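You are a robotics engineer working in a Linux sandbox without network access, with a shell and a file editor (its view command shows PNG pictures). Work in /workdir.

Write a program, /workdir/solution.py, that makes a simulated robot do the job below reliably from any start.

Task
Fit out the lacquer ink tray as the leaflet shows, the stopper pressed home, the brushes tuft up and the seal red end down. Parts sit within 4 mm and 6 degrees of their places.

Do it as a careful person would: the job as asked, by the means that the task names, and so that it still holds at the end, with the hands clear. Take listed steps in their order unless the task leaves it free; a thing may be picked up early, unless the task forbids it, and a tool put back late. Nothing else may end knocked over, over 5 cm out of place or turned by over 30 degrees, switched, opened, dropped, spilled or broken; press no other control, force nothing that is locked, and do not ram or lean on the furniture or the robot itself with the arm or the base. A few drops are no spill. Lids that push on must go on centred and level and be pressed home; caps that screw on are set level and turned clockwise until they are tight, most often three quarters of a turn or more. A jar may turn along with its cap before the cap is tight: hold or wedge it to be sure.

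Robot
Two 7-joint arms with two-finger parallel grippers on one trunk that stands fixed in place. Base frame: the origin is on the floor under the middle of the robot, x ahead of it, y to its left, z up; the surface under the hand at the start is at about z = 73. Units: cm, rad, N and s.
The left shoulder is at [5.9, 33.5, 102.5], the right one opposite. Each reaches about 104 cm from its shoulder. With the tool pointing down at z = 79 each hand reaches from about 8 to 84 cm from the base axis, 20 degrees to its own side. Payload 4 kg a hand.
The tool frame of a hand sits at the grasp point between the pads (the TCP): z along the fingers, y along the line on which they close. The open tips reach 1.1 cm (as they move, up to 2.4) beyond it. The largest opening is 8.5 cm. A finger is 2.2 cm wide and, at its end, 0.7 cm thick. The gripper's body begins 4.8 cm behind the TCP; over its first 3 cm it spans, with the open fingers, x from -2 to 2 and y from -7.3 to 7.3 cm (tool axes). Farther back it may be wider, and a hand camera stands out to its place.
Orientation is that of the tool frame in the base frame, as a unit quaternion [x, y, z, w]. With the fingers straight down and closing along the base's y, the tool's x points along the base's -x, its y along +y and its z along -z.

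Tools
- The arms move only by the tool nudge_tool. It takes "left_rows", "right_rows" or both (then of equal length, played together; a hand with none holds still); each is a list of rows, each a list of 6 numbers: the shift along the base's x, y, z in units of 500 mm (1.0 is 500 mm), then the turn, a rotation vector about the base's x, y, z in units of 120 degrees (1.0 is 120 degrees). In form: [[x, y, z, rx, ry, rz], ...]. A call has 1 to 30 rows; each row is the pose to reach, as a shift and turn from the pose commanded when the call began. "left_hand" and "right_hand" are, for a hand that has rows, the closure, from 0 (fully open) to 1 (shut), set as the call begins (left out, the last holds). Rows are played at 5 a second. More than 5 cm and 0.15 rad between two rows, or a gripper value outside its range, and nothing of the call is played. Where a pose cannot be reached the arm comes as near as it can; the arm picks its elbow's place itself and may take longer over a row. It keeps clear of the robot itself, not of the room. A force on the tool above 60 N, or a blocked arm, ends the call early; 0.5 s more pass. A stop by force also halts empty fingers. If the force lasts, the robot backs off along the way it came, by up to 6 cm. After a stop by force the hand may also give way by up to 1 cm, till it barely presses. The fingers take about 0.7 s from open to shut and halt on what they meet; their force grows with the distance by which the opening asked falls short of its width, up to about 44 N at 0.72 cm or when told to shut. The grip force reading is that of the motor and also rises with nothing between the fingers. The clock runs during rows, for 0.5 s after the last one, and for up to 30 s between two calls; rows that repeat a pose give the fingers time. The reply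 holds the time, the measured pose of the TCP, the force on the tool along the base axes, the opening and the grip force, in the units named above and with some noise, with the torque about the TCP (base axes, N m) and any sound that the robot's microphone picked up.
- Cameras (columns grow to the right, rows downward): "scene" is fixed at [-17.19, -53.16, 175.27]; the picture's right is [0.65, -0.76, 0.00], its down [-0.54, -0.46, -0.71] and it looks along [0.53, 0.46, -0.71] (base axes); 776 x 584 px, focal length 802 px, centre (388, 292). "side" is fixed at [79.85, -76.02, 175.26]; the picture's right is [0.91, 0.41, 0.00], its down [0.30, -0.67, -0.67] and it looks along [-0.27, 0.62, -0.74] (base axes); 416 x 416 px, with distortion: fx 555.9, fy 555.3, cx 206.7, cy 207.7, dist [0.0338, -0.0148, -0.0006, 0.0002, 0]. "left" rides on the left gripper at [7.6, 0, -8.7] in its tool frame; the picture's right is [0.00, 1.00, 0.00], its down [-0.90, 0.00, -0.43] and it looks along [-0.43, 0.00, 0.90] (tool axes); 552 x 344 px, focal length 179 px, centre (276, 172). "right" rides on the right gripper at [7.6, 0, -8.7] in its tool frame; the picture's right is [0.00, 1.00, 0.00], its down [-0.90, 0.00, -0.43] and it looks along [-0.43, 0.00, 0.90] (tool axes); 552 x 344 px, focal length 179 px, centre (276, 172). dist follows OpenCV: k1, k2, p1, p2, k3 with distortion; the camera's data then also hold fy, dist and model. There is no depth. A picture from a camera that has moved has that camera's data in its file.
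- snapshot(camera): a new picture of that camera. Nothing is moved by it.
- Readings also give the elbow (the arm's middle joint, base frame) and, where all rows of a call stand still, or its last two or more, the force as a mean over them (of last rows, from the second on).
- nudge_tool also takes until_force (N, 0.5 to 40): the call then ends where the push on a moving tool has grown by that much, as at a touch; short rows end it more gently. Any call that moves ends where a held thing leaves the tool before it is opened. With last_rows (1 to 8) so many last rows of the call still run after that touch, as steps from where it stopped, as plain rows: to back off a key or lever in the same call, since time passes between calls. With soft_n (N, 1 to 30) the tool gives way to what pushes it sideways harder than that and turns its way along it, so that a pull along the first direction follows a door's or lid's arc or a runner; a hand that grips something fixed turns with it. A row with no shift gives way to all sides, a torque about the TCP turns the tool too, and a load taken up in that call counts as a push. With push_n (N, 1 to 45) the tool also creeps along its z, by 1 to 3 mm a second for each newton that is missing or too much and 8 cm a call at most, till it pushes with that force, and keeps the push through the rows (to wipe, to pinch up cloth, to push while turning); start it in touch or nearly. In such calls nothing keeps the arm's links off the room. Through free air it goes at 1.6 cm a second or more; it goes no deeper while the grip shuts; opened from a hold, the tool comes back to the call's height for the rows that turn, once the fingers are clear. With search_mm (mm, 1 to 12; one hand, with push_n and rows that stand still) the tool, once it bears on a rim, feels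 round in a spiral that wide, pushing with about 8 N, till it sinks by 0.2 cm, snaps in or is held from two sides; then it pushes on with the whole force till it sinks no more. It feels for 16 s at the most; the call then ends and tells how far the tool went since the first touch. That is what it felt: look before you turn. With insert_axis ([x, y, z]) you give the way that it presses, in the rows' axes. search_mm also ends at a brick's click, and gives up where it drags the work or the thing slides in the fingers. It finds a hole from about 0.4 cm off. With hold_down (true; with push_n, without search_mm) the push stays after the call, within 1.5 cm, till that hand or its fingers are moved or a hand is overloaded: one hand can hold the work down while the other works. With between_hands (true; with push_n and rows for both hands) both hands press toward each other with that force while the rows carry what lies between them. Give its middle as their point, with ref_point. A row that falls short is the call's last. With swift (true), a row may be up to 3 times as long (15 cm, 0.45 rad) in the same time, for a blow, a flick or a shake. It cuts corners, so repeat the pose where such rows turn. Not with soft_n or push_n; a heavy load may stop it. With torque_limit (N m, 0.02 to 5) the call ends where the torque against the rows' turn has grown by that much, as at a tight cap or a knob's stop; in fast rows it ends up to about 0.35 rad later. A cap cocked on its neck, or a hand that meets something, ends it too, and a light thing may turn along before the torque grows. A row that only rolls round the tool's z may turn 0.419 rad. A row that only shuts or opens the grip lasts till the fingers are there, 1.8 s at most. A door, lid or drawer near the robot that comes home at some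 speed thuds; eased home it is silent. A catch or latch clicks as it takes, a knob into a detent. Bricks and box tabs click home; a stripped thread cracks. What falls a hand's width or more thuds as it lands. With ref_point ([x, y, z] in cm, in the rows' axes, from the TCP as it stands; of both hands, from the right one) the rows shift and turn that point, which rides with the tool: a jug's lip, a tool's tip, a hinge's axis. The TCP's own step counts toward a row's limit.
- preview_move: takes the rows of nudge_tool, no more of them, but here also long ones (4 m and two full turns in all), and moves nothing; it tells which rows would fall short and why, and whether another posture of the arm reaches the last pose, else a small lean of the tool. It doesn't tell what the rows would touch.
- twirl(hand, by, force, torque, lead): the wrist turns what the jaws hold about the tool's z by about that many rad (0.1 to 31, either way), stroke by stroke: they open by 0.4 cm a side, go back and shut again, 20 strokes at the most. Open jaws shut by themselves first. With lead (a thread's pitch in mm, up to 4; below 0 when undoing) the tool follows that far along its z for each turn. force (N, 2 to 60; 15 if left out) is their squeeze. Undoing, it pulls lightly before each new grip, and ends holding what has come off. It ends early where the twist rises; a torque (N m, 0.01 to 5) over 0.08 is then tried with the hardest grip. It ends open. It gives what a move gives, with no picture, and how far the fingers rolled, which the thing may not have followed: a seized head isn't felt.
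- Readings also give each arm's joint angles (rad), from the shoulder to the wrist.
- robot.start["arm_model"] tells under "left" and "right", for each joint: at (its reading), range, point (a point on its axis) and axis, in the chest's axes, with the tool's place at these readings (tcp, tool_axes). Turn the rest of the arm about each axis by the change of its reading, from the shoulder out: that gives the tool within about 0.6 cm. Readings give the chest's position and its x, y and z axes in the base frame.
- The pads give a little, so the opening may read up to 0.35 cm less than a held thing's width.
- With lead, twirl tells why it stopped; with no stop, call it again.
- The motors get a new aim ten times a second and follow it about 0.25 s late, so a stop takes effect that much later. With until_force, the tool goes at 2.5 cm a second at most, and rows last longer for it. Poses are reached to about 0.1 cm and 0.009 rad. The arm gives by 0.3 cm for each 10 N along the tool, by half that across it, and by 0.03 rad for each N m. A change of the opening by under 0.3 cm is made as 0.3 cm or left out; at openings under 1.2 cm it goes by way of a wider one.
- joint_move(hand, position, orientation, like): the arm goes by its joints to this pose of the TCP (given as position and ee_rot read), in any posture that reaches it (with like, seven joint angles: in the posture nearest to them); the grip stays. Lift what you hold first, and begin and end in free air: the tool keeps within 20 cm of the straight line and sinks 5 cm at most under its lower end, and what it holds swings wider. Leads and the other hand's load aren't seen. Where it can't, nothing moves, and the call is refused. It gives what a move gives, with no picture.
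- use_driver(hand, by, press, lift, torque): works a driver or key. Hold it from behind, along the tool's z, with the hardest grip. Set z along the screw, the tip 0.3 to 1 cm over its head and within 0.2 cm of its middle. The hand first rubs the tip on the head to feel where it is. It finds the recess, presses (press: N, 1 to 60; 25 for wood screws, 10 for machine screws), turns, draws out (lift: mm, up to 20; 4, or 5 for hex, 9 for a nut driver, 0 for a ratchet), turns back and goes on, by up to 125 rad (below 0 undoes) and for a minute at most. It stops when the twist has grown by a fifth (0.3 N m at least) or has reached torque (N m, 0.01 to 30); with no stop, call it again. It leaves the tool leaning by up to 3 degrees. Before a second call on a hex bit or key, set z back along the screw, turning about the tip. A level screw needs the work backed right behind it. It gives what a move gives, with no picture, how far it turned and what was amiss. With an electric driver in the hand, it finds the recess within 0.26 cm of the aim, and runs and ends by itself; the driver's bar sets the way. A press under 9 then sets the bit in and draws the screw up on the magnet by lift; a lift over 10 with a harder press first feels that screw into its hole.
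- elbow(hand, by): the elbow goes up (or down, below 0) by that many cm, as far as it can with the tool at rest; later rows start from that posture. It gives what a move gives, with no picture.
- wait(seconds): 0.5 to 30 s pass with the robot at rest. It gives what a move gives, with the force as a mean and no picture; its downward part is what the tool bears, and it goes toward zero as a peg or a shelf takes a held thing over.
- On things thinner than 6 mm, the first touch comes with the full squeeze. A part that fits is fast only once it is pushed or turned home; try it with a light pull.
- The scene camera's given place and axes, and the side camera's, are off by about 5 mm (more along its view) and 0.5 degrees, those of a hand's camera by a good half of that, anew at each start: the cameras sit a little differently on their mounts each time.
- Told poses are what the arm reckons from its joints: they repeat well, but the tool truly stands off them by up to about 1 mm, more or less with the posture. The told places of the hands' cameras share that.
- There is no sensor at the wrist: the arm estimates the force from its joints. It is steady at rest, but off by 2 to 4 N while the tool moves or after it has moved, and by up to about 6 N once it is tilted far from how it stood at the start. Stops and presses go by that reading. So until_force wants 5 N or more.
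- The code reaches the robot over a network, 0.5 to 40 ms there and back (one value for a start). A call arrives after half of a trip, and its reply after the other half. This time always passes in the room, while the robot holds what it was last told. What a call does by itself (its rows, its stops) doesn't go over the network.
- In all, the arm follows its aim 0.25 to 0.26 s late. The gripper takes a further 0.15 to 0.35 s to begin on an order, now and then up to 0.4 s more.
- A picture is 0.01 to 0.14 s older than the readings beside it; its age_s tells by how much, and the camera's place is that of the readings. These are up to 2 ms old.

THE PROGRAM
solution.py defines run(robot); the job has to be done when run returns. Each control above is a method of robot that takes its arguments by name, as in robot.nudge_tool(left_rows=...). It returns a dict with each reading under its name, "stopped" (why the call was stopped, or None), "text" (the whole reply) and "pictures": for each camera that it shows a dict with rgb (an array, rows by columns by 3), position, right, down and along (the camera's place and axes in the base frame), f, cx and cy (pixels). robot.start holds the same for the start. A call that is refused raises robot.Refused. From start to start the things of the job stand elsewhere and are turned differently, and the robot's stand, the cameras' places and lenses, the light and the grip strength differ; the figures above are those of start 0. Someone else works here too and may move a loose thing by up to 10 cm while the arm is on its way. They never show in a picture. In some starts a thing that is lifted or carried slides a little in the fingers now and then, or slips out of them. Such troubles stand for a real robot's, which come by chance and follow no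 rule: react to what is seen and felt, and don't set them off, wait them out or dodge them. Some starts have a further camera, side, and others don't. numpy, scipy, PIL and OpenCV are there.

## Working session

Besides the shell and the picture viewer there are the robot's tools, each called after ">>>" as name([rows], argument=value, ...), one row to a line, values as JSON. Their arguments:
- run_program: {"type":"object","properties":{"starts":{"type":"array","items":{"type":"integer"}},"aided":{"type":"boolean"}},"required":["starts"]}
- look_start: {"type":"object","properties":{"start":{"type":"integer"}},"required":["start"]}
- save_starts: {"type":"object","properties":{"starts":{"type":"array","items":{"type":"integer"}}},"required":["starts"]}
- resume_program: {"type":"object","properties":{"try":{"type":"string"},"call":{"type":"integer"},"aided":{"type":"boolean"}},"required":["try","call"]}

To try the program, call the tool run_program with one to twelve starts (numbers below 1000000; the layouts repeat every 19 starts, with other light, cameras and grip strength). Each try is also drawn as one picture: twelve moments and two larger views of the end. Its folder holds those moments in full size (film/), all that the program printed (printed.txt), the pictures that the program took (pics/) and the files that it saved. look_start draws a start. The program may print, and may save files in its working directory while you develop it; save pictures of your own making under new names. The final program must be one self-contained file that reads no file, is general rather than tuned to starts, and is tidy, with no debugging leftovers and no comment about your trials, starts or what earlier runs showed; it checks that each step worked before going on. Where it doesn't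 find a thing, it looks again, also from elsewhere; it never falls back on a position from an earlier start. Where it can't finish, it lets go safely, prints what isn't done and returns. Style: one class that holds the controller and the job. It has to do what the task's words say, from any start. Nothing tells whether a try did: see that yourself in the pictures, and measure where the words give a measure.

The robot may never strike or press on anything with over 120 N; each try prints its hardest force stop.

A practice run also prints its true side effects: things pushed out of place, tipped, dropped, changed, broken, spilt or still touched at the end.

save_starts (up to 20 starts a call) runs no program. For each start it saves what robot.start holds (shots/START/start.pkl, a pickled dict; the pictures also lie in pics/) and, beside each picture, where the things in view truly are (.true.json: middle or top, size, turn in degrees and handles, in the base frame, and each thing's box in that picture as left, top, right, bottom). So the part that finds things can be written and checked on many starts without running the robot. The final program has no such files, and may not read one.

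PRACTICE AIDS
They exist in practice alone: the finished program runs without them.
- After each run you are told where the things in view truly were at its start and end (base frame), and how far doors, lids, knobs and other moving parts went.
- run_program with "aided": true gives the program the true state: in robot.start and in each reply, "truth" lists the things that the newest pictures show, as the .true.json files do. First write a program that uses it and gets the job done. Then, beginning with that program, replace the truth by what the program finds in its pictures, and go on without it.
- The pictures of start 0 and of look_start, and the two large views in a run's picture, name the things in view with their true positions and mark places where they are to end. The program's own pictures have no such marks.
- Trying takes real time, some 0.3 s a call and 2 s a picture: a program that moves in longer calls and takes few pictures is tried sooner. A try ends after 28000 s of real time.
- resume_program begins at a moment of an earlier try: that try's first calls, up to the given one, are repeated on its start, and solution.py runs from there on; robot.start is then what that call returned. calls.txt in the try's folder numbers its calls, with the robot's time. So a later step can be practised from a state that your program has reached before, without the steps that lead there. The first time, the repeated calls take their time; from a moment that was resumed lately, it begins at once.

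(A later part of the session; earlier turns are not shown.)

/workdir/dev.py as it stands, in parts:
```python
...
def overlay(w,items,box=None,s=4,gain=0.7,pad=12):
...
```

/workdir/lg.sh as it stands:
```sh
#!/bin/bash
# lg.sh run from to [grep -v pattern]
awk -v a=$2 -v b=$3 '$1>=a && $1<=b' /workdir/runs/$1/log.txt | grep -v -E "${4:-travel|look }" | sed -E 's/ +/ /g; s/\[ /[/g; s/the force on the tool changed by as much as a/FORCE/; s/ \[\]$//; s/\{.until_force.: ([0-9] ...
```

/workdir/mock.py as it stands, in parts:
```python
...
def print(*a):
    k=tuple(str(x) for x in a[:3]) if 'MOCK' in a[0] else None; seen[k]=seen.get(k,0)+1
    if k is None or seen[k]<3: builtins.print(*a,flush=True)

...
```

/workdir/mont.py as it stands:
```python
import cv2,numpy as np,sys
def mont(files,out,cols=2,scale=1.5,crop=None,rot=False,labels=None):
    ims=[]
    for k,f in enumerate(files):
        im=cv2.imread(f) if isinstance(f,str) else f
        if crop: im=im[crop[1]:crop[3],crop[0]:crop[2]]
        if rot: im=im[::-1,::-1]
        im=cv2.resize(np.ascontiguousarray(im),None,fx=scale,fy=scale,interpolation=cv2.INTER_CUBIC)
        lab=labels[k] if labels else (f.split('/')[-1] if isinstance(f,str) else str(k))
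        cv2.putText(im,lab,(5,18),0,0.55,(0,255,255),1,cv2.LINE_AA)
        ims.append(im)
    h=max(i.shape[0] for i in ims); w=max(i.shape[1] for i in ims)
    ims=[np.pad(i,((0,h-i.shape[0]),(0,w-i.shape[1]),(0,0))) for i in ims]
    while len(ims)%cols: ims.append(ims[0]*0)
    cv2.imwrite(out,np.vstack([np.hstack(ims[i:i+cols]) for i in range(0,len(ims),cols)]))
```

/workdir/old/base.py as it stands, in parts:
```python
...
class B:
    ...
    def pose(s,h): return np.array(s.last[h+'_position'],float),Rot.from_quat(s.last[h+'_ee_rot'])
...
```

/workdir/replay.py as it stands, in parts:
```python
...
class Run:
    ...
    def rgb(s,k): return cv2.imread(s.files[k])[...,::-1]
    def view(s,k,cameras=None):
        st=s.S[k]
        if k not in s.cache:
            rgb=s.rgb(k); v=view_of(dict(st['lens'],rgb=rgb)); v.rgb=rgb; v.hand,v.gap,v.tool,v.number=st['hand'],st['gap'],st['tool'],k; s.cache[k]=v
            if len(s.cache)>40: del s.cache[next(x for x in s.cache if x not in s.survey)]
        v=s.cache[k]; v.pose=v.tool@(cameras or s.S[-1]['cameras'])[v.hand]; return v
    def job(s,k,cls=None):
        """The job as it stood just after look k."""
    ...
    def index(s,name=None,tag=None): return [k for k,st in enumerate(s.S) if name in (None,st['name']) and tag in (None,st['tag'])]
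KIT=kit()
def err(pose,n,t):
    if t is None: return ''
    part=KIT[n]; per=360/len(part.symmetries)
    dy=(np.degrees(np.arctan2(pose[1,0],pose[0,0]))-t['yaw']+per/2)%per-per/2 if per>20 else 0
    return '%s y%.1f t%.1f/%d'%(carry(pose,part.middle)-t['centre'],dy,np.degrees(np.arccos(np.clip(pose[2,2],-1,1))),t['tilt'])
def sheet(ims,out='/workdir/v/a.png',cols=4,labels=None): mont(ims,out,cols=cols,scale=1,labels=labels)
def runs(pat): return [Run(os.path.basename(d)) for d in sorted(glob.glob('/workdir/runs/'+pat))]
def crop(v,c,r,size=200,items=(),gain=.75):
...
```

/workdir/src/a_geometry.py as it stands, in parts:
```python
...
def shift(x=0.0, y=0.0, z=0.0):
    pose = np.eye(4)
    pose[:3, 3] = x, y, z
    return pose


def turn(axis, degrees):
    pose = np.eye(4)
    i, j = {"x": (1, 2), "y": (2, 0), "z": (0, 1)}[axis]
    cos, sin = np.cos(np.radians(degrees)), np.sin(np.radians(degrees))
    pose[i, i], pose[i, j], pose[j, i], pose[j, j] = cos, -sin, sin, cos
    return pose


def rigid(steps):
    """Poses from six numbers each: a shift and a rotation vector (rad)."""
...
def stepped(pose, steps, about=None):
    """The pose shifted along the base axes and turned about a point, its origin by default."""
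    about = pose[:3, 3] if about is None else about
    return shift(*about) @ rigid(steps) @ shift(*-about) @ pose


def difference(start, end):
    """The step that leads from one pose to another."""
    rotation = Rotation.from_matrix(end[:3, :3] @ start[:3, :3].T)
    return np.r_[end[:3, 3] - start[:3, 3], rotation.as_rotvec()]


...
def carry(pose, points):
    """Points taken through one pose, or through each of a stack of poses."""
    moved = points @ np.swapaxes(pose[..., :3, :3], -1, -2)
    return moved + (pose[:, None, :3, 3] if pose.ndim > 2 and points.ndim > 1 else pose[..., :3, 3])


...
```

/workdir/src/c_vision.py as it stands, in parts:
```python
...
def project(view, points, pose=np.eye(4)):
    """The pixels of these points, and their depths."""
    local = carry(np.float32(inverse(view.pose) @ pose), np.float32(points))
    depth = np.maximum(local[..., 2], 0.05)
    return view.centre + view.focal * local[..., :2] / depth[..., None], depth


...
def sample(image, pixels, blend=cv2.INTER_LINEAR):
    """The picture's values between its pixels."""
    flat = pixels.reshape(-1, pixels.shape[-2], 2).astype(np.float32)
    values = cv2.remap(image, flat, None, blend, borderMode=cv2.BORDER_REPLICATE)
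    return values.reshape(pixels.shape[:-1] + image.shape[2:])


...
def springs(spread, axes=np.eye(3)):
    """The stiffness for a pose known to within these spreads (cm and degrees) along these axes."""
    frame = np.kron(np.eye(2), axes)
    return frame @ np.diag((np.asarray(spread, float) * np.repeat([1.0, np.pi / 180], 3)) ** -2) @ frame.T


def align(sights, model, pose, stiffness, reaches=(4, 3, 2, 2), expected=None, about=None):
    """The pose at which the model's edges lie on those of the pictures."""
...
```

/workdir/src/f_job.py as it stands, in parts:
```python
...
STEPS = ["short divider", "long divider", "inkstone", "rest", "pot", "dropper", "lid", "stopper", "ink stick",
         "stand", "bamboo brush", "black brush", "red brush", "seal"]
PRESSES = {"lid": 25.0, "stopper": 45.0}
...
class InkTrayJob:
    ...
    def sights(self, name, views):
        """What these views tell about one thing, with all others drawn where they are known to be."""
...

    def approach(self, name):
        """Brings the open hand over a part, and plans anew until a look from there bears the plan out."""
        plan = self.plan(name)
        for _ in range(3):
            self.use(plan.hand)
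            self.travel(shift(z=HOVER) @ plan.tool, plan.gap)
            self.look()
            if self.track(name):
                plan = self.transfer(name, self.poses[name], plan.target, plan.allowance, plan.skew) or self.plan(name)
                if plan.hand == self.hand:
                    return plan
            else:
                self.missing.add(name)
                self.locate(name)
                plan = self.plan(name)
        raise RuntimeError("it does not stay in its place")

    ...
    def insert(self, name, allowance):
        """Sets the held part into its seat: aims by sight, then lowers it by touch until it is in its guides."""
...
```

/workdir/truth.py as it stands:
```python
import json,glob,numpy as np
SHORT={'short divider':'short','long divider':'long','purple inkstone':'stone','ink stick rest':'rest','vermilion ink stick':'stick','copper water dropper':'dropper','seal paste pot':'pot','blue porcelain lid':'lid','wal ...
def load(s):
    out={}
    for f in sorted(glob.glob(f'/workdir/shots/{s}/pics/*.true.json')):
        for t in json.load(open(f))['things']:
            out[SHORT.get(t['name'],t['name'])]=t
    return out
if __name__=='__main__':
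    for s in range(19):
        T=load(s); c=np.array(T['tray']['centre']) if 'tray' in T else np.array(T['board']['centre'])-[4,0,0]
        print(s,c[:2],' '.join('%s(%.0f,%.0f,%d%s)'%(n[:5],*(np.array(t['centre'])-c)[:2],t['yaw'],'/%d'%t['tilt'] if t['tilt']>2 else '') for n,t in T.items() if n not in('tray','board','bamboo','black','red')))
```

>>> run_program(starts=[1], aided=true)

```text
start 1: the program ran to its end; ended at 85 s after 113 calls; force stops 0; side effects: none; picture: runs/012_start1/film.png
truly, at the start (base frame, cm): short divider middle [60.0, 2.0, 74.6], turned -90.0 degrees; long divider middle [64.0, 2.0, 74.6], turned -90.0 degrees; purple inkstone middle [42.5, 18.5, 75.1], turned -90.0 degrees; ink stick rest middle [38.4, 31.5, 75.1], turned 82.0 degrees; vermilion ink stick middle [64.6, 18.1, 74.6], turned -7.0 degrees; copper water dropper middle [57.0, 32.4, 75.6], turned 42.0 degrees; seal paste pot middle [34.9, -21.8, 75.1], turned 76.0 degrees; blue porcelain lid middle [46.3, -23.5, 75.2], turned 115.0 degrees; walnut brush stand middle [45.0, -13.0, 75.7], turned -90.0 degrees; bamboo writing brush middle [60.0, -15.0, 83.8], turned -90.0 degrees; black writing brush middle [60.0, -21.0, 83.0], turned -90.0 degrees; red writing brush middle [60.0, -27.0, 82.1], turned -90.0 degrees; green stone seal middle [60.4, -30.7, 77.0], turned 11.0 degrees; brass stopper middle [50.9, 23.8, 74.6], turned 105.0 degrees; lacquer ink tray middle [46.0, 2.0, 74.9], turned -90.0 degrees; ink kit board middle [50.0, 2.0, 75.0], turned -90.0 degrees
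truly, at the end (base frame, cm): short divider middle [60.0, 2.0, 74.6], turned -90.0 degrees; long divider middle [64.0, 2.0, 74.6], turned -90.0 degrees; purple inkstone middle [42.5, 18.5, 75.1], turned -90.0 degrees; ink stick rest middle [38.4, 31.5, 75.1], turned 82.0 degrees; vermilion ink stick middle [64.6, 18.1, 74.6], turned -7.0 degrees; copper water dropper middle [57.0, 32.4, 75.6], turned 42.0 degrees; seal paste pot middle [34.9, -21.8, 75.1], turned 76.0 degrees; blue porcelain lid middle [46.3, -23.5, 75.2], turned 115.0 degrees; walnut brush stand middle [45.0, -13.0, 75.7], turned -90.0 degrees; bamboo writing brush middle [60.0, -15.0, 83.8], turned -90.0 degrees; black writing brush middle [60.0, -21.0, 83.0], turned -90.0 degrees; red writing brush middle [60.0, -27.0, 82.1], turned -90.0 degrees; green stone seal middle [60.4, -30.7, 77.0], turned 11.0 degrees; brass stopper middle [50.9, 23.8, 74.6], turned 105.0 degrees; ink kit board middle [50.0, 2.0, 75.0], turned -90.0 degrees; lacquer ink tray middle [46.0, 2.0, 74.9], turned -90.0 degrees
```

```bash
cd /workdir && cat > /tmp/c.py <<'E'
import sys; sys.path.insert(0,'/workdir')
from dev import *
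from PIL import Image
L=pickle.load(open('runs/012_start1/fine.pkl','rb'))
def T(l): return shift(*l[2])@rigid(np.r_[0,0,0,Rotation.from_quat(l[3]).as_rotvec()])
C=T(L[0]); cs=[];ms=[]
for l in L[1:]:
    C=stepped(C,l[1]); cs.append(C); ms.append(T(l))
c=np.array([difference(cs[0],x) for x in cs]); m=np.array([difference(cs[0],x) for x in ms]); sc=np.array([1,1,1,10,10,10])
im=np.full((900,1200,3),255,np.uint8)
for a in range(6):
    y0=75+150*a
    for g in (-.2,-.1,0,.1,.2): cv2.line(im,(0,int(y0-g*250)),(1200,int(y0-g*250)),(220,220,220),1)
    for d,col in ((c,(0,0,255)),(m,(0,0,0))):
        v=d[:,a]*sc[a]
        if a==2: v=np.where(np.arange(len(v))>100,(d-c)[:,2],v)
        for i in range(len(v)): cv2.circle(im,(10+i*10,int(y0-v[i]*250)),2,col,-1)
cv2.imwrite('v/a.png',im)
print([ (l[0],round(l[5],1)) for l in L[-5:]], L[3][2],L[3][3])
E
python /tmp/c.py
```

```text
[('down', 79.5), ('up', 80.6), ('downuf', 82.3), ('up', 83.5), ('downuf', 85.2)] [49.64, -12.12, 101.46] [-0.248, 0.969, 0.0, 0.002]
```

View /workdir/v/a.png

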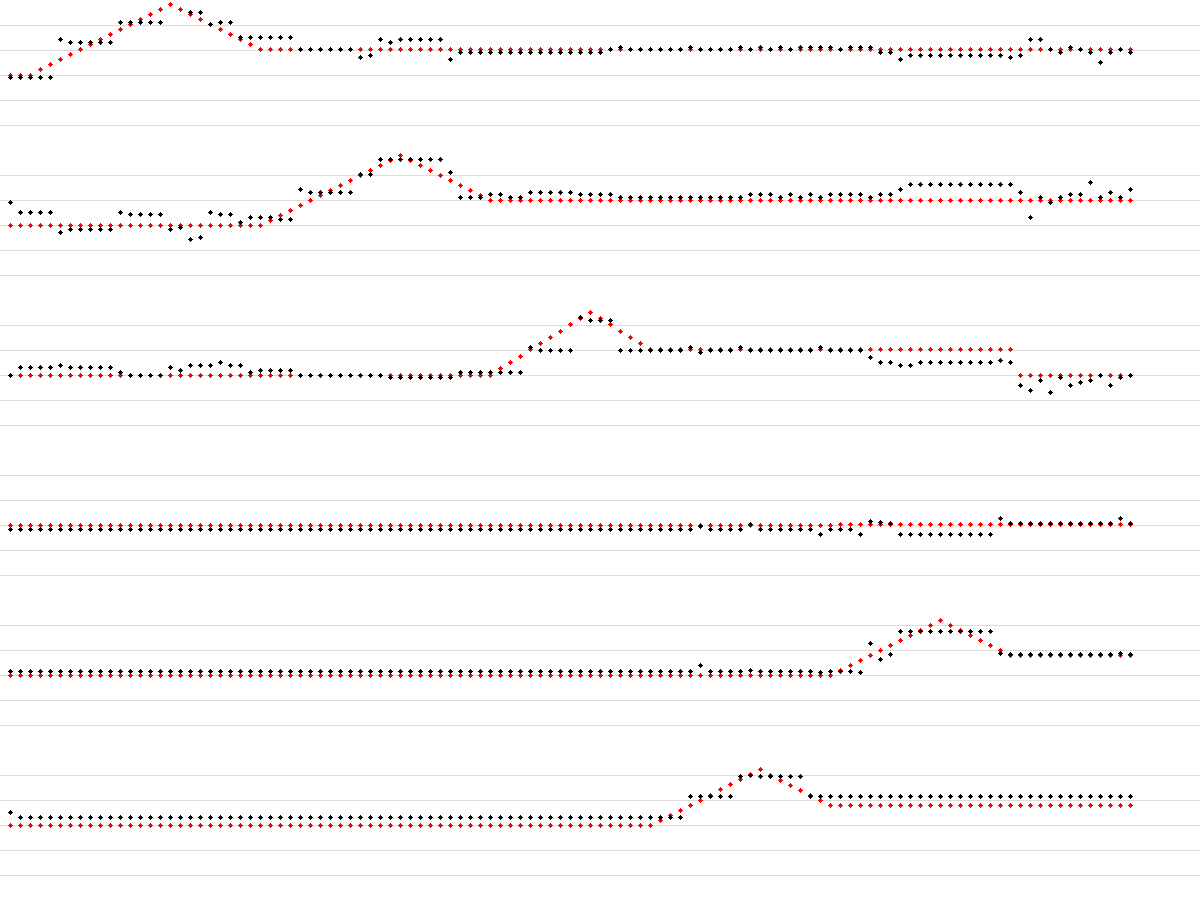

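```bash
cd /workdir && W=135 ./lg.sh 011_start23 88 186 "look |trim|load|seat |resolve" | cut -c1-135; echo; W=130 ./lg.sh 011_start20 228 345 "look |trim|load|seat |travel|nudge" ; echo;  W=130 ./lg.sh 011_start31 70 92 "look |trim|load|seat |travel|nudge"
```

```text
 88 travel r [53.44 -6.56 80.34] [-0.45 0.45 -0.77] miss [0.06 -0. 0.06] [1. -1. 5.] q [-0.13 1.24 -0.83 1.09 0.15 1.31 -1.21] [-0.25 1
 88 track short divider True [0.49 0.62 0.51 0.49] err [-0.04 -0.04 -0.01] yaw -0.1 tilt 0.1/0
 91 travel r [54.96 -8.04 79.58] [0. -0. -1.] miss [-0.01 -0.03 -0.02] [3. 1. -1.] q [0.32 0.85 -0.28 1.44 0.28 0.89 -2.25] [0.44 0.92 
 91 track short divider True [0.78 0.65 0.8 0.78] err [-0.02 -0.04 -0.01] yaw -0.0 tilt 2.3/0
 91 take short divider right cost 0.8 lean 2 gap 2.2 grasp [-0. 0. 2.69] [0. 0. -1.] err [-0.02 -0.04 -0.01] yaw -0.0 tilt 2.3/0
 94 nudge r u8 [54.87 -8.06 76.54] F [2.3, -0.2, -0.8] gap 2.24 0.1
 97 held 0.6 30.5 [1.1, -1.1, -3.6]
 100 nudge r {} [43.46 -5.73 80.57] F [2.2, -0.8, -3.4] gap 0.0 22.8 the held thing left the tool; the commanded p
 100 !! FAIL short divider it slipped from the fingers
 101 === attempt short divider
 101 !! search short divider
 103 travel r [43.49 -5.86 86.1 ] [0. 0. -1.] miss [0.05 0.02 -0.02] [1. 2. 4.] q [0.4 0.6 -0.35 1.72 0.26 0.87 -2.17] [0.43 0.91 -2.31
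 109 travel r [43.48 -5.56 86.1 ] [0. 0. -1.] miss [-0.02 0.03 0.06] [1. 4. -0.] q [0.01 0.86 -1.08 1.7 0.84 1.12 0.22] [0.43 0.91 0.56
 109 find short divider 2 q 0.82 err [-0.07 -0.03 0.09] yaw -0.3 tilt 6.8/7
 115 travel r [42.29 -6.24 80.19] [-0.64 0. -0.77] miss [0.05 -0.05 -0.01] [-6. 0. -4.] q [0.15 1.19 -0.71 1.12 0.24 1.57 -0.74] [-0. 1
 115 track short divider True [0.47 0.64 0.46 0.47] err [-0.04 -0.02 0.02] yaw -0.4 tilt 6.7/7
 120 travel r [46.26 -5.99 80.9 ] [-0. -0.12 -0.99] miss [-0.01 0.01 -0. ] [1. -2. 3.] q [0.13 0.98 -0.96 1.59 0.92 1.18 0.25] [0.54 0.
 120 track short divider True [0.81 0.63 0.79 0.81] err [-0.04 -0.02 0.02] yaw -0.3 tilt 6.8/7
 120 take short divider right cost 0.7 lean 7 gap 2.2 grasp [-0. 0. 2.69] [0. 0. -1.] err [-0.04 -0.02 0.02] yaw -0.3 tilt 6.8/7
 123 nudge r u8 [46.23 -6.02 77.91] F [0.8, -1.9, 0.7] gap 2.21 0.0
 126 held 0.6 30.3 [0.5, -1.4, -2.4]
 128 travel r [43.51 -5.68 80.6 ] [0. -0. -1.] miss [0.05 -0.03 -0.06] [5. -1. 1.] q [0.05 0.94 -1.01 1.74 0.93 1.03 0.15] [0.5 0.78 0.
 135 nudge r u6 [43.53 -5.74 77.17] F [-0.4, -1.1, -0.4] gap 0.6 30.1 the force on the tool changed by as much as w
 135 sunk to [0.03 -0.03 -0.02]
 138 seated short divider True [0.85 0.83] misfit 0.06 err [0.02 0.03 0.02] yaw -0.1 tilt 0.1/0
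 138 === attempt long divider
 142 travel r [57.65 -14.87 79.61] [0.33 -0.09 -0.94] miss [0.03 -0.03 0.08] [2. -9. -4.] q [-0.12 1.02 -1.02 1.76 1.43 1.05 1.36] [1.0
 142 track long divider True [0.58 0.6 0.55 0.58] err [0. -0.01 0. ] yaw -0.0 tilt 0.0/0
 146 travel r [60.3 -15.71 80.18] [0. 0. -1.] miss [0. -0.01 -0.07] [4. 4. 4.] q [-0.14 1.1 -0.99 1.33 0.93 1.2 0.7 ] [0.42 0.98 1.02] 
 146 track long divider True [0.89 0.72 0.89 0.89] err [-0. -0. 0.] yaw -0.0 tilt 1.0/0
 146 take long divider right cost 1.6 lean 1 gap 2.2 grasp [-2.25 0. 2.98] [0. 0. -1.] err [-0. -0. 0.] yaw -0.0 tilt 1.0/0
 148 travel r [60.38 -17.95 79.89] [0.02 -0. -1. ] miss [0.02 0.05 0.04] [-0. -1. 5.] q [-0.2 1.09 -0.99 1.38 0.94 1.16 0.71] [0.44 0.9
 150 nudge r u8 [60.37 -17.92 76.81] F [0.3, 0.3, 0.2] gap 2.21 0.0
 152 held 0.6 29.9 [1.1, -0.4, -3.5]
 156 nudge r {} [45.23 -9.32 80.18] F [0.6, -1.5, -0.8] gap 0.0 24.6 the held thing left the tool; the commanded p
 156 !! FAIL long divider it slipped from the fingers
 158 === attempt long divider
 158 !! search long divider
 159 travel r [47.36 -8.28 86.1 ] [0. 0. -1.] miss [-0.02 -0.02 0.04] [4. -1. 3.] q [0.08 0.75 -0.76 1.63 0.59 1. -0.78] [0.42 0.94 -0.
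 166 travel r [47.06 -8.29 86.1 ] [0. 0. -1.] miss [0.01 0.04 0.01] [-4. -6. -2.] q [-0.13 1.08 -1.37 1.64 1.07 1.36 1.74] [0.42 0.94 2
 166 find long divider 2 q 0.81 err [-0.02 0.01 0.02] yaw 179.6 tilt 80.1/100
 173 travel r [47.86 -12.98 82.58] [-0.33 -0.09 -0.94] miss [-0.04 -0.02 -0.02] [-4. -4. 4.] q [0.03 0.99 -0.76 1.33 0.5 1.38 -0.56] [0
 173 track long divider True [0.81 0.81 0.8 0.81] err [-0.01 0.01 -0. ] yaw 179.7 tilt 80.1/100
 173 !! FAIL long divider the fingers cannot take it where it lies
 179 === attempt long divider
 181 travel r [47.69 -11.6 82.56] [-0.34 0. -0.94] miss [-0.01 0.05 -0. ] [-0. -1. -0.] q [0.03 0.97 -0.71 1.36 0.4 1.3 -0.75] [0.19 1.
 181 track long divider True [0.84 0.85 0.84 0.84] err [0. 0.01 -0.01] yaw -0.3 tilt 98.0/100
 181 !! FAIL long divider the fingers cannot take it where it lies
 186 === attempt long divider
 186 !! GAVE UP long divider
 186 === attempt inkstone

 236 track dropper False [0.7 0.59 0.52 0.7 ] err [0.07 -0.13 0.09] yaw -0.7 tilt 0.0/0
 236 !! search dropper
 245 find dropper 2 q 0.59 err [-0.09 -0.07 0.51] yaw -128.3 tilt 3.9/0
 250 track dropper True [0.62 0.57 0.6 0.62] err [0. -0.28 0.07] yaw -136.8 tilt 0.0/0
 250 resolve dropper True err [0.05 -0.16 0.08] yaw 4.2 tilt 0.0/0
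 260 track dropper False [0.7 0.59 0.47 0.7 ] err [0.05 -0.16 0.08] yaw 4.2 tilt 0.0/0
 260 !! search dropper
 268 find dropper 2 q 0.59 err [-0.06 -0.17 0.43] yaw -127.9 tilt 3.5/0
 272 track dropper True [0.59 0.57 0.58 0.59] err [-0.04 -0.24 0.09] yaw -135.1 tilt 0.0/0
 272 resolve dropper True err [-0.05 -0.14 0.14] yaw -1.5 tilt 0.0/0
 283 track dropper False [0.71 0.58 0.47 0.71] err [-0.05 -0.14 0.14] yaw -1.5 tilt 0.0/0
 283 !! search dropper
 291 find dropper 2 q 0.60 err [-0.03 -0.17 0.4 ] yaw -117.7 tilt 4.5/0
 295 track dropper True [0.56 0.57 0.58 0.56] err [-0.01 -0.23 0.07] yaw -120.6 tilt 0.0/0
 295 resolve dropper True err [0.03 -0.14 0.08] yaw -1.3 tilt 0.0/0
 295 !! FAIL dropper it does not stay in its place
 299 === attempt dropper
 302 track dropper True [0.67 0.64 0.65 0.67] err [0.03 -0.13 0.13] yaw -0.9 tilt 0.0/0
 302 resolve dropper True err [0.03 -0.13 0.13] yaw -0.9 tilt 0.0/0
 312 track dropper False [0.69 0.6 0.51 0.69] err [0.03 -0.13 0.13] yaw -0.9 tilt 0.0/0
 312 !! search dropper
 320 find dropper 2 q 0.61 err [-0.06 -0.17 0.39] yaw -118.8 tilt 4.3/0
 324 track dropper True [0.57 0.57 0.59 0.57] err [-0.05 -0.22 0.08] yaw -119.9 tilt 0.0/0
 324 resolve dropper True err [-0.02 -0.12 0.08] yaw -1.4 tilt 0.0/0
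 336 track dropper False [0.71 0.59 0.5 0.71] err [-0.02 -0.12 0.08] yaw -1.4 tilt 0.0/0
 336 !! search dropper
 344 find dropper 2 q 0.59 err [-0.09 -0.09 0.45] yaw -131.4 tilt 2.2/0

 79 track short divider True [0.71 0.67 0.72 0.71] err [2.45 34.34 -1.28] yaw 7.6 tilt 90.0/0
 79 resolve short divider True err [2.45 33.89 -1.28] yaw 7.6 tilt 90.0/0
 79 !! FAIL short divider the fingers cannot take it where it lies
 91 === attempt short divider
 92 track short divider True [0.74 0.7 0.72 0.74] err [2.44 32.11 -1.3 ] yaw 7.6 tilt 90.0/0
 92 resolve short divider True err [2.44 32.11 -1.3 ] yaw 7.6 tilt 90.0/0
 92 !! FAIL short divider the fingers cannot take it where it lies
```

```bash
cd /workdir && cat >> replay.py <<'E'
def fixed_twin(pose,n,t):
    c=[pose@w for w in (np.eye(4),*KIT[n].twins)]
    return min(c,key=lambda p:np.linalg.norm(difference(p,turn('z',t['yaw']))[3:]))
def rectify(v,pose,xs,ys,z,s=24):
    g=np.stack(np.meshgrid(np.arange(*xs,1/s),np.arange(ys[1],ys[0],-1/s),[z]),-1)[:,:,0]
    return sample(np.ascontiguousarray(v.rgb[...,::-1]),project(v,g,pose)[0],cv2.INTER_CUBIC)
E
cat > /tmp/c.py <<'E'
import sys; sys.path.insert(0,'/workdir')
from replay import *
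A=[];B=[]
for R in runs('011*'):
    for n,out,args in (('ink stick',A,((-1.3,1.3),(-4.4,4.4),1.49,32)),('inkstone',B,((-3,3),(-5.5,5.5),2.2,16))):
        for k in (R.index(n,'peek')[-1],R.index(n,'approach')[-1]):
            p=fixed_twin(R.S[k+1]['poses'][n] if not R.S[k+1]['held'] else R.S[k]['poses'][n],n,R.S[k]['truth'][n]); out.append((255*(rectify(R.view(k),p,*args)/255.)**.7).astype(np.uint8))
a,b=np.hstack(A),np.hstack(B); w=max(a.shape[1],b.shape[1])
cv2.imwrite('v/a.png',np.vstack([np.pad(x,((0,0),(0,w-x.shape[1]),(0,0))) for x in (a,b)]))
E
python /tmp/c.py
```

```text
(no output)
```

View /workdir/v/a.png

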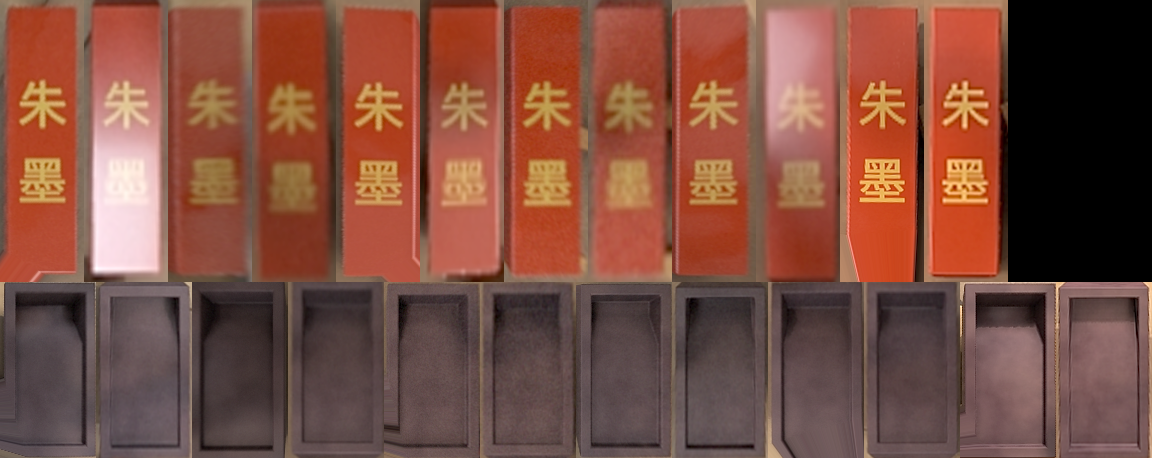

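```bash
cd /workdir && W=140 ./lg.sh 011_start20 440 482 "look |trim|travel"; echo; W=140 ./lg.sh 011_start23 578 609 "look |trim|travel"; echo; W=120 ./lg.sh 011_start31 255 280 "look |trim|travel|nudge"; grep -h "text" runs/011*/log.txt | cut -c12-140 | sort | uniq -c | sort -rn | head -5
```

```text
 440 nudge l u8 [52.79 25.02 76.29] F [0.2, -3.9, 2.4] gap 2.83 0.1
 443 held 1.33 51.7 [0.6, -2.8, -0.8]
 448 load [0.44 0.44] [0.04 -0.01 0.02] [0.01 0.97 -0.01] err [-0.04 -0.06 0.08] yaw 0.0 tilt 1.1/2
 448 seat [0.7 0.7] [0.09 -0.14 0.07] [0.04 -0.05 -1.05] err [0. 0.06 0.14] yaw 3.2 tilt 0.0/0
 450 load [0.42 0.43] [0.05 0.02 0.02] [-0.03 1.1 0.02] err [-0.05 -0.09 0.03] yaw 0.0 tilt 0.5/2
 450 seat [0.64 0.64] [-0.02 -0.03 0.06] [0.02 -0.04 -1.18] err [-0.01 0.03 0.14] yaw 2.0 tilt 0.0/0
 454 nudge l u6 [51. -0.42 80.77] F [-3.4, 0.8, 3.8] gap 1.33 52.2 the force on the tool changed by as much as w
 454 sunk to [0.04 0.04 0.29]
 464 nudge l u7 [51.92 1.06 82.11] F [-3.1, -1.6, 2.3] gap 0.0 41.7 the force on the tool changed by as much as w
 466 nudge l {'push_n': 45.0} [52.18 0.82 81.95] F [-10.8, 5.6, 44.7] gap 0.0 41.9 ['snap']
 468 nudge l u7 [52.15 0.87 82. ] F [-2.7, -0.4, 2.1] gap 0.0 40.7 the force on the tool changed by as much as w
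 470 pressed stopper -0.02
 472 seat [0.3 0.65] [0.44 -0.17 0.08] [0.07 0.12 -2.98] err [0.12 0.06 0.14] yaw -1.0 tilt 0.0/0
 472 seated stopper True [0.5 0.52] misfit 0.28 err [0.14 -0.05 0.04] yaw 0.0 tilt 0.2/0
 472 === attempt ink stick
 475 track ink stick True [0.56 0.61 0.57 0.56] err [0.11 0.07 0.08] yaw 180.0 tilt 0.0/0
 475 resolve ink stick False err [0.1 -0.04 0.13] yaw -0.1 tilt 1.2/0

 580 held 1.35 31.0 [1.5, 1.2, -0.2]
 585 load [0.44 0.43] [0.04 0.03 0.02] [-0.05 -0.77 0.02] err [-0.01 0.03 -0.12] yaw 0.0 tilt 0.4/2
 585 seat [0.75 0.76] [0.01 -0. 0.03] [-0.07 -0.01 0.81] err [0. 0.02 0.08] yaw -1.9 tilt 0.0/0
 587 load [0.42 0.37] [0.04 -0.01 0.02] [0.02 -0.37 -0.02] err [-0.09 -0.04 -0.06] yaw 0.0 tilt 0.6/2
 587 seat [0.71 0.72] [-0. -0.07 0.02] [-0.09 -0.06 0.38] err [0.01 -0.06 0.08] yaw -1.5 tilt 0.0/0
 592 nudge r u6 [46.42 -7.25 80.59] F [-1.4, -1.5, 1.1] gap 1.35 30.6 the force on the tool changed by as much as w
 592 sunk to [0.08 0.02 0.15]
 600 nudge r u7 [46.81 -8.96 82.1 ] F [1.7, -0.2, -2.1] gap 0.0 21.2 the force on the tool changed by as much as w
 602 nudge r {'push_n': 45.0} [46.94 -8.87 81.94] F [-9.1, -6.2, 45.9] gap 0.0 21.1 ['snap']
 604 nudge r u7 [46.89 -8.95 82. ] F [-0.9, -1.3, 1.5] gap 0.0 23.3 the force on the tool changed by as much as w
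 606 pressed stopper 0.04
 608 seat [0.46 0.73] [0.33 0.06 0. ] [-0.06 0.07 -2.59] err [0.03 -0.1 0.08] yaw -4.1 tilt 0.0/0
 608 seated stopper True [0.57 0.56] misfit 0.32 err [0.04 -0. -0.07] yaw 0.0 tilt 0.2/0
 608 === attempt ink stick

 263 held 5.2 39.1 [1.1, 0.3, -0.5]
 267 load [0.74 0.74] [-0. 0. 0.04] [0.12 -0.6 -0.06] err [-0.02 -0.01 0. ] yaw 0.0 tilt 0.8/0
 267 seat [0.64 0.64] [0.04 -0.03 -0.01] [-0.03 0.22 0.3 ] err [0.06 -0.08 -0.02] yaw 0.3 tilt 0.0/0
 269 load [0.75 0.74] [-0. 0.01 0.04] [0.11 -0.61 -0.06] err [0.03 -0.01 -0.05] yaw 0.0 tilt 0.7/0
 269 seat [0.59 0.59] [0.01 0. -0. ] [0.03 0.12 -0.1 ] err [0.06 -0.07 -0.02] yaw 0.2 tilt 0.0/0
 273 sunk to [-0.03 0.03 0.01]
 276 seat [0.62 0.62] [-0.03 -0.01 -0.01] [-0.06 0.2 0.27] err [0.05 -0.11 -0.02] yaw 0.4 tilt 0.0/0
 276 seated pot True [0.77 0.76] misfit 0.12 err [-0.03 -0.03 0.06] yaw 0.0 tilt 0.7/0
 276 === attempt dropper
 279 track dropper True [0.74 0.7 0.75 0.74] err [-0.02 -0.07 0.04] yaw -53.5 tilt 0.0/0
 279 resolve dropper True err [0.02 -0.03 0.04] yaw -7.0 tilt 0.0/0
```

```bash
cd /workdir && cat > /tmp/c.py <<'E'
import sys; sys.path.insert(0,'/workdir')
from replay import *
ims=[];L=[]
n='dropper'
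for R in runs('011*'):
    if R.name[-2:] in('21','26'): continue
    for k in (R.index(n,'peek')[-1],R.index(n,'approach')[-1]):
        t=R.S[k]['truth'][n]; j=R.job(k); v=R.view(k); p=shift(*R.S[k]['poses'][n][:2,3],73.9)@turn('z',t['yaw']); S=j.sights(n,[v])
        p=align(S,KIT[n],p,springs([.3,.3,.1,.1,.1,.01])); ims.append(crop(v,carry(p,KIT[n].middle),3.6,300,[(KIT[n],p)] if R.name[-2:] in ('31','23') else [])); L.append('%s:%d'%(R.name[-2:],k))
print(t); sheet(ims,cols=4,labels=L)
E
python /tmp/c.py
```

```text
{'name': 'copper water dropper', 'centre': [45.6, 16.2, 75.6], 'size': [5.2, 5.0, 3.5], 'yaw': -9.0, 'tilt': 0, 'foot_top_z': [73.9, 77.4]}
```

View /workdir/v/a.png

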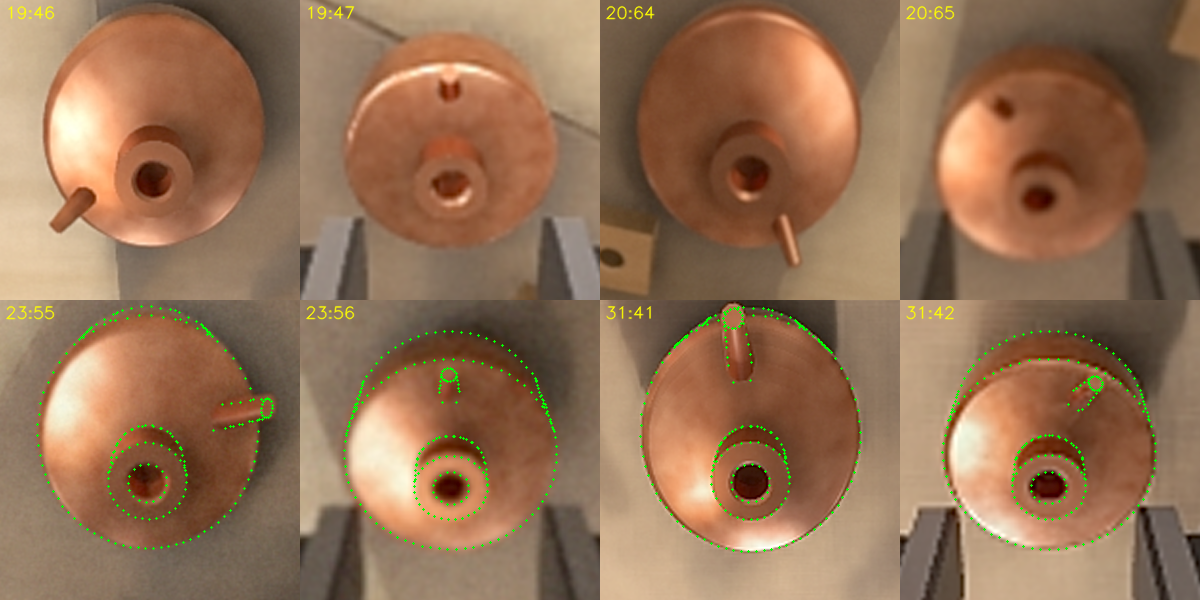

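```bash
cd /workdir && grep -h -B3 "pressed lid" runs/011*/log.txt | grep -E "nudge" | awk '{print $(NF>0?1:1)}' >/dev/null; grep -h "push_n': 25" runs/011*/log.txt | grep -c snap; grep -h -o "\[\['.*\]\]\|\['[a-z]*'\]" runs/011*/log.txt | sort | uniq -c; cat > /tmp/c.py <<'E'
import sys; sys.path.insert(0,'/workdir')
from replay import *
ims=[];L=[]
for r,n,i in ((31,'short divider',0),(23,'black brush',-1),(20,'red brush',-1),(21,'black brush',-1)):
    R=Run('011_start%d'%r); k=R.index(n,'peek')[i]; v=R.view(k); p=R.S[k+1]['poses'][n]
    ims.append(overlay(v,[(KIT[n],p)],box=(0,0,552,344),s=1.1)); L.append('%d:%d %s'%(r,k,err(p,n,R.S[k]['truth'].get(n))))
sheet(ims,cols=2,labels=L)
E
python /tmp/c.py
```

```text
0
      2 ['snap']
```

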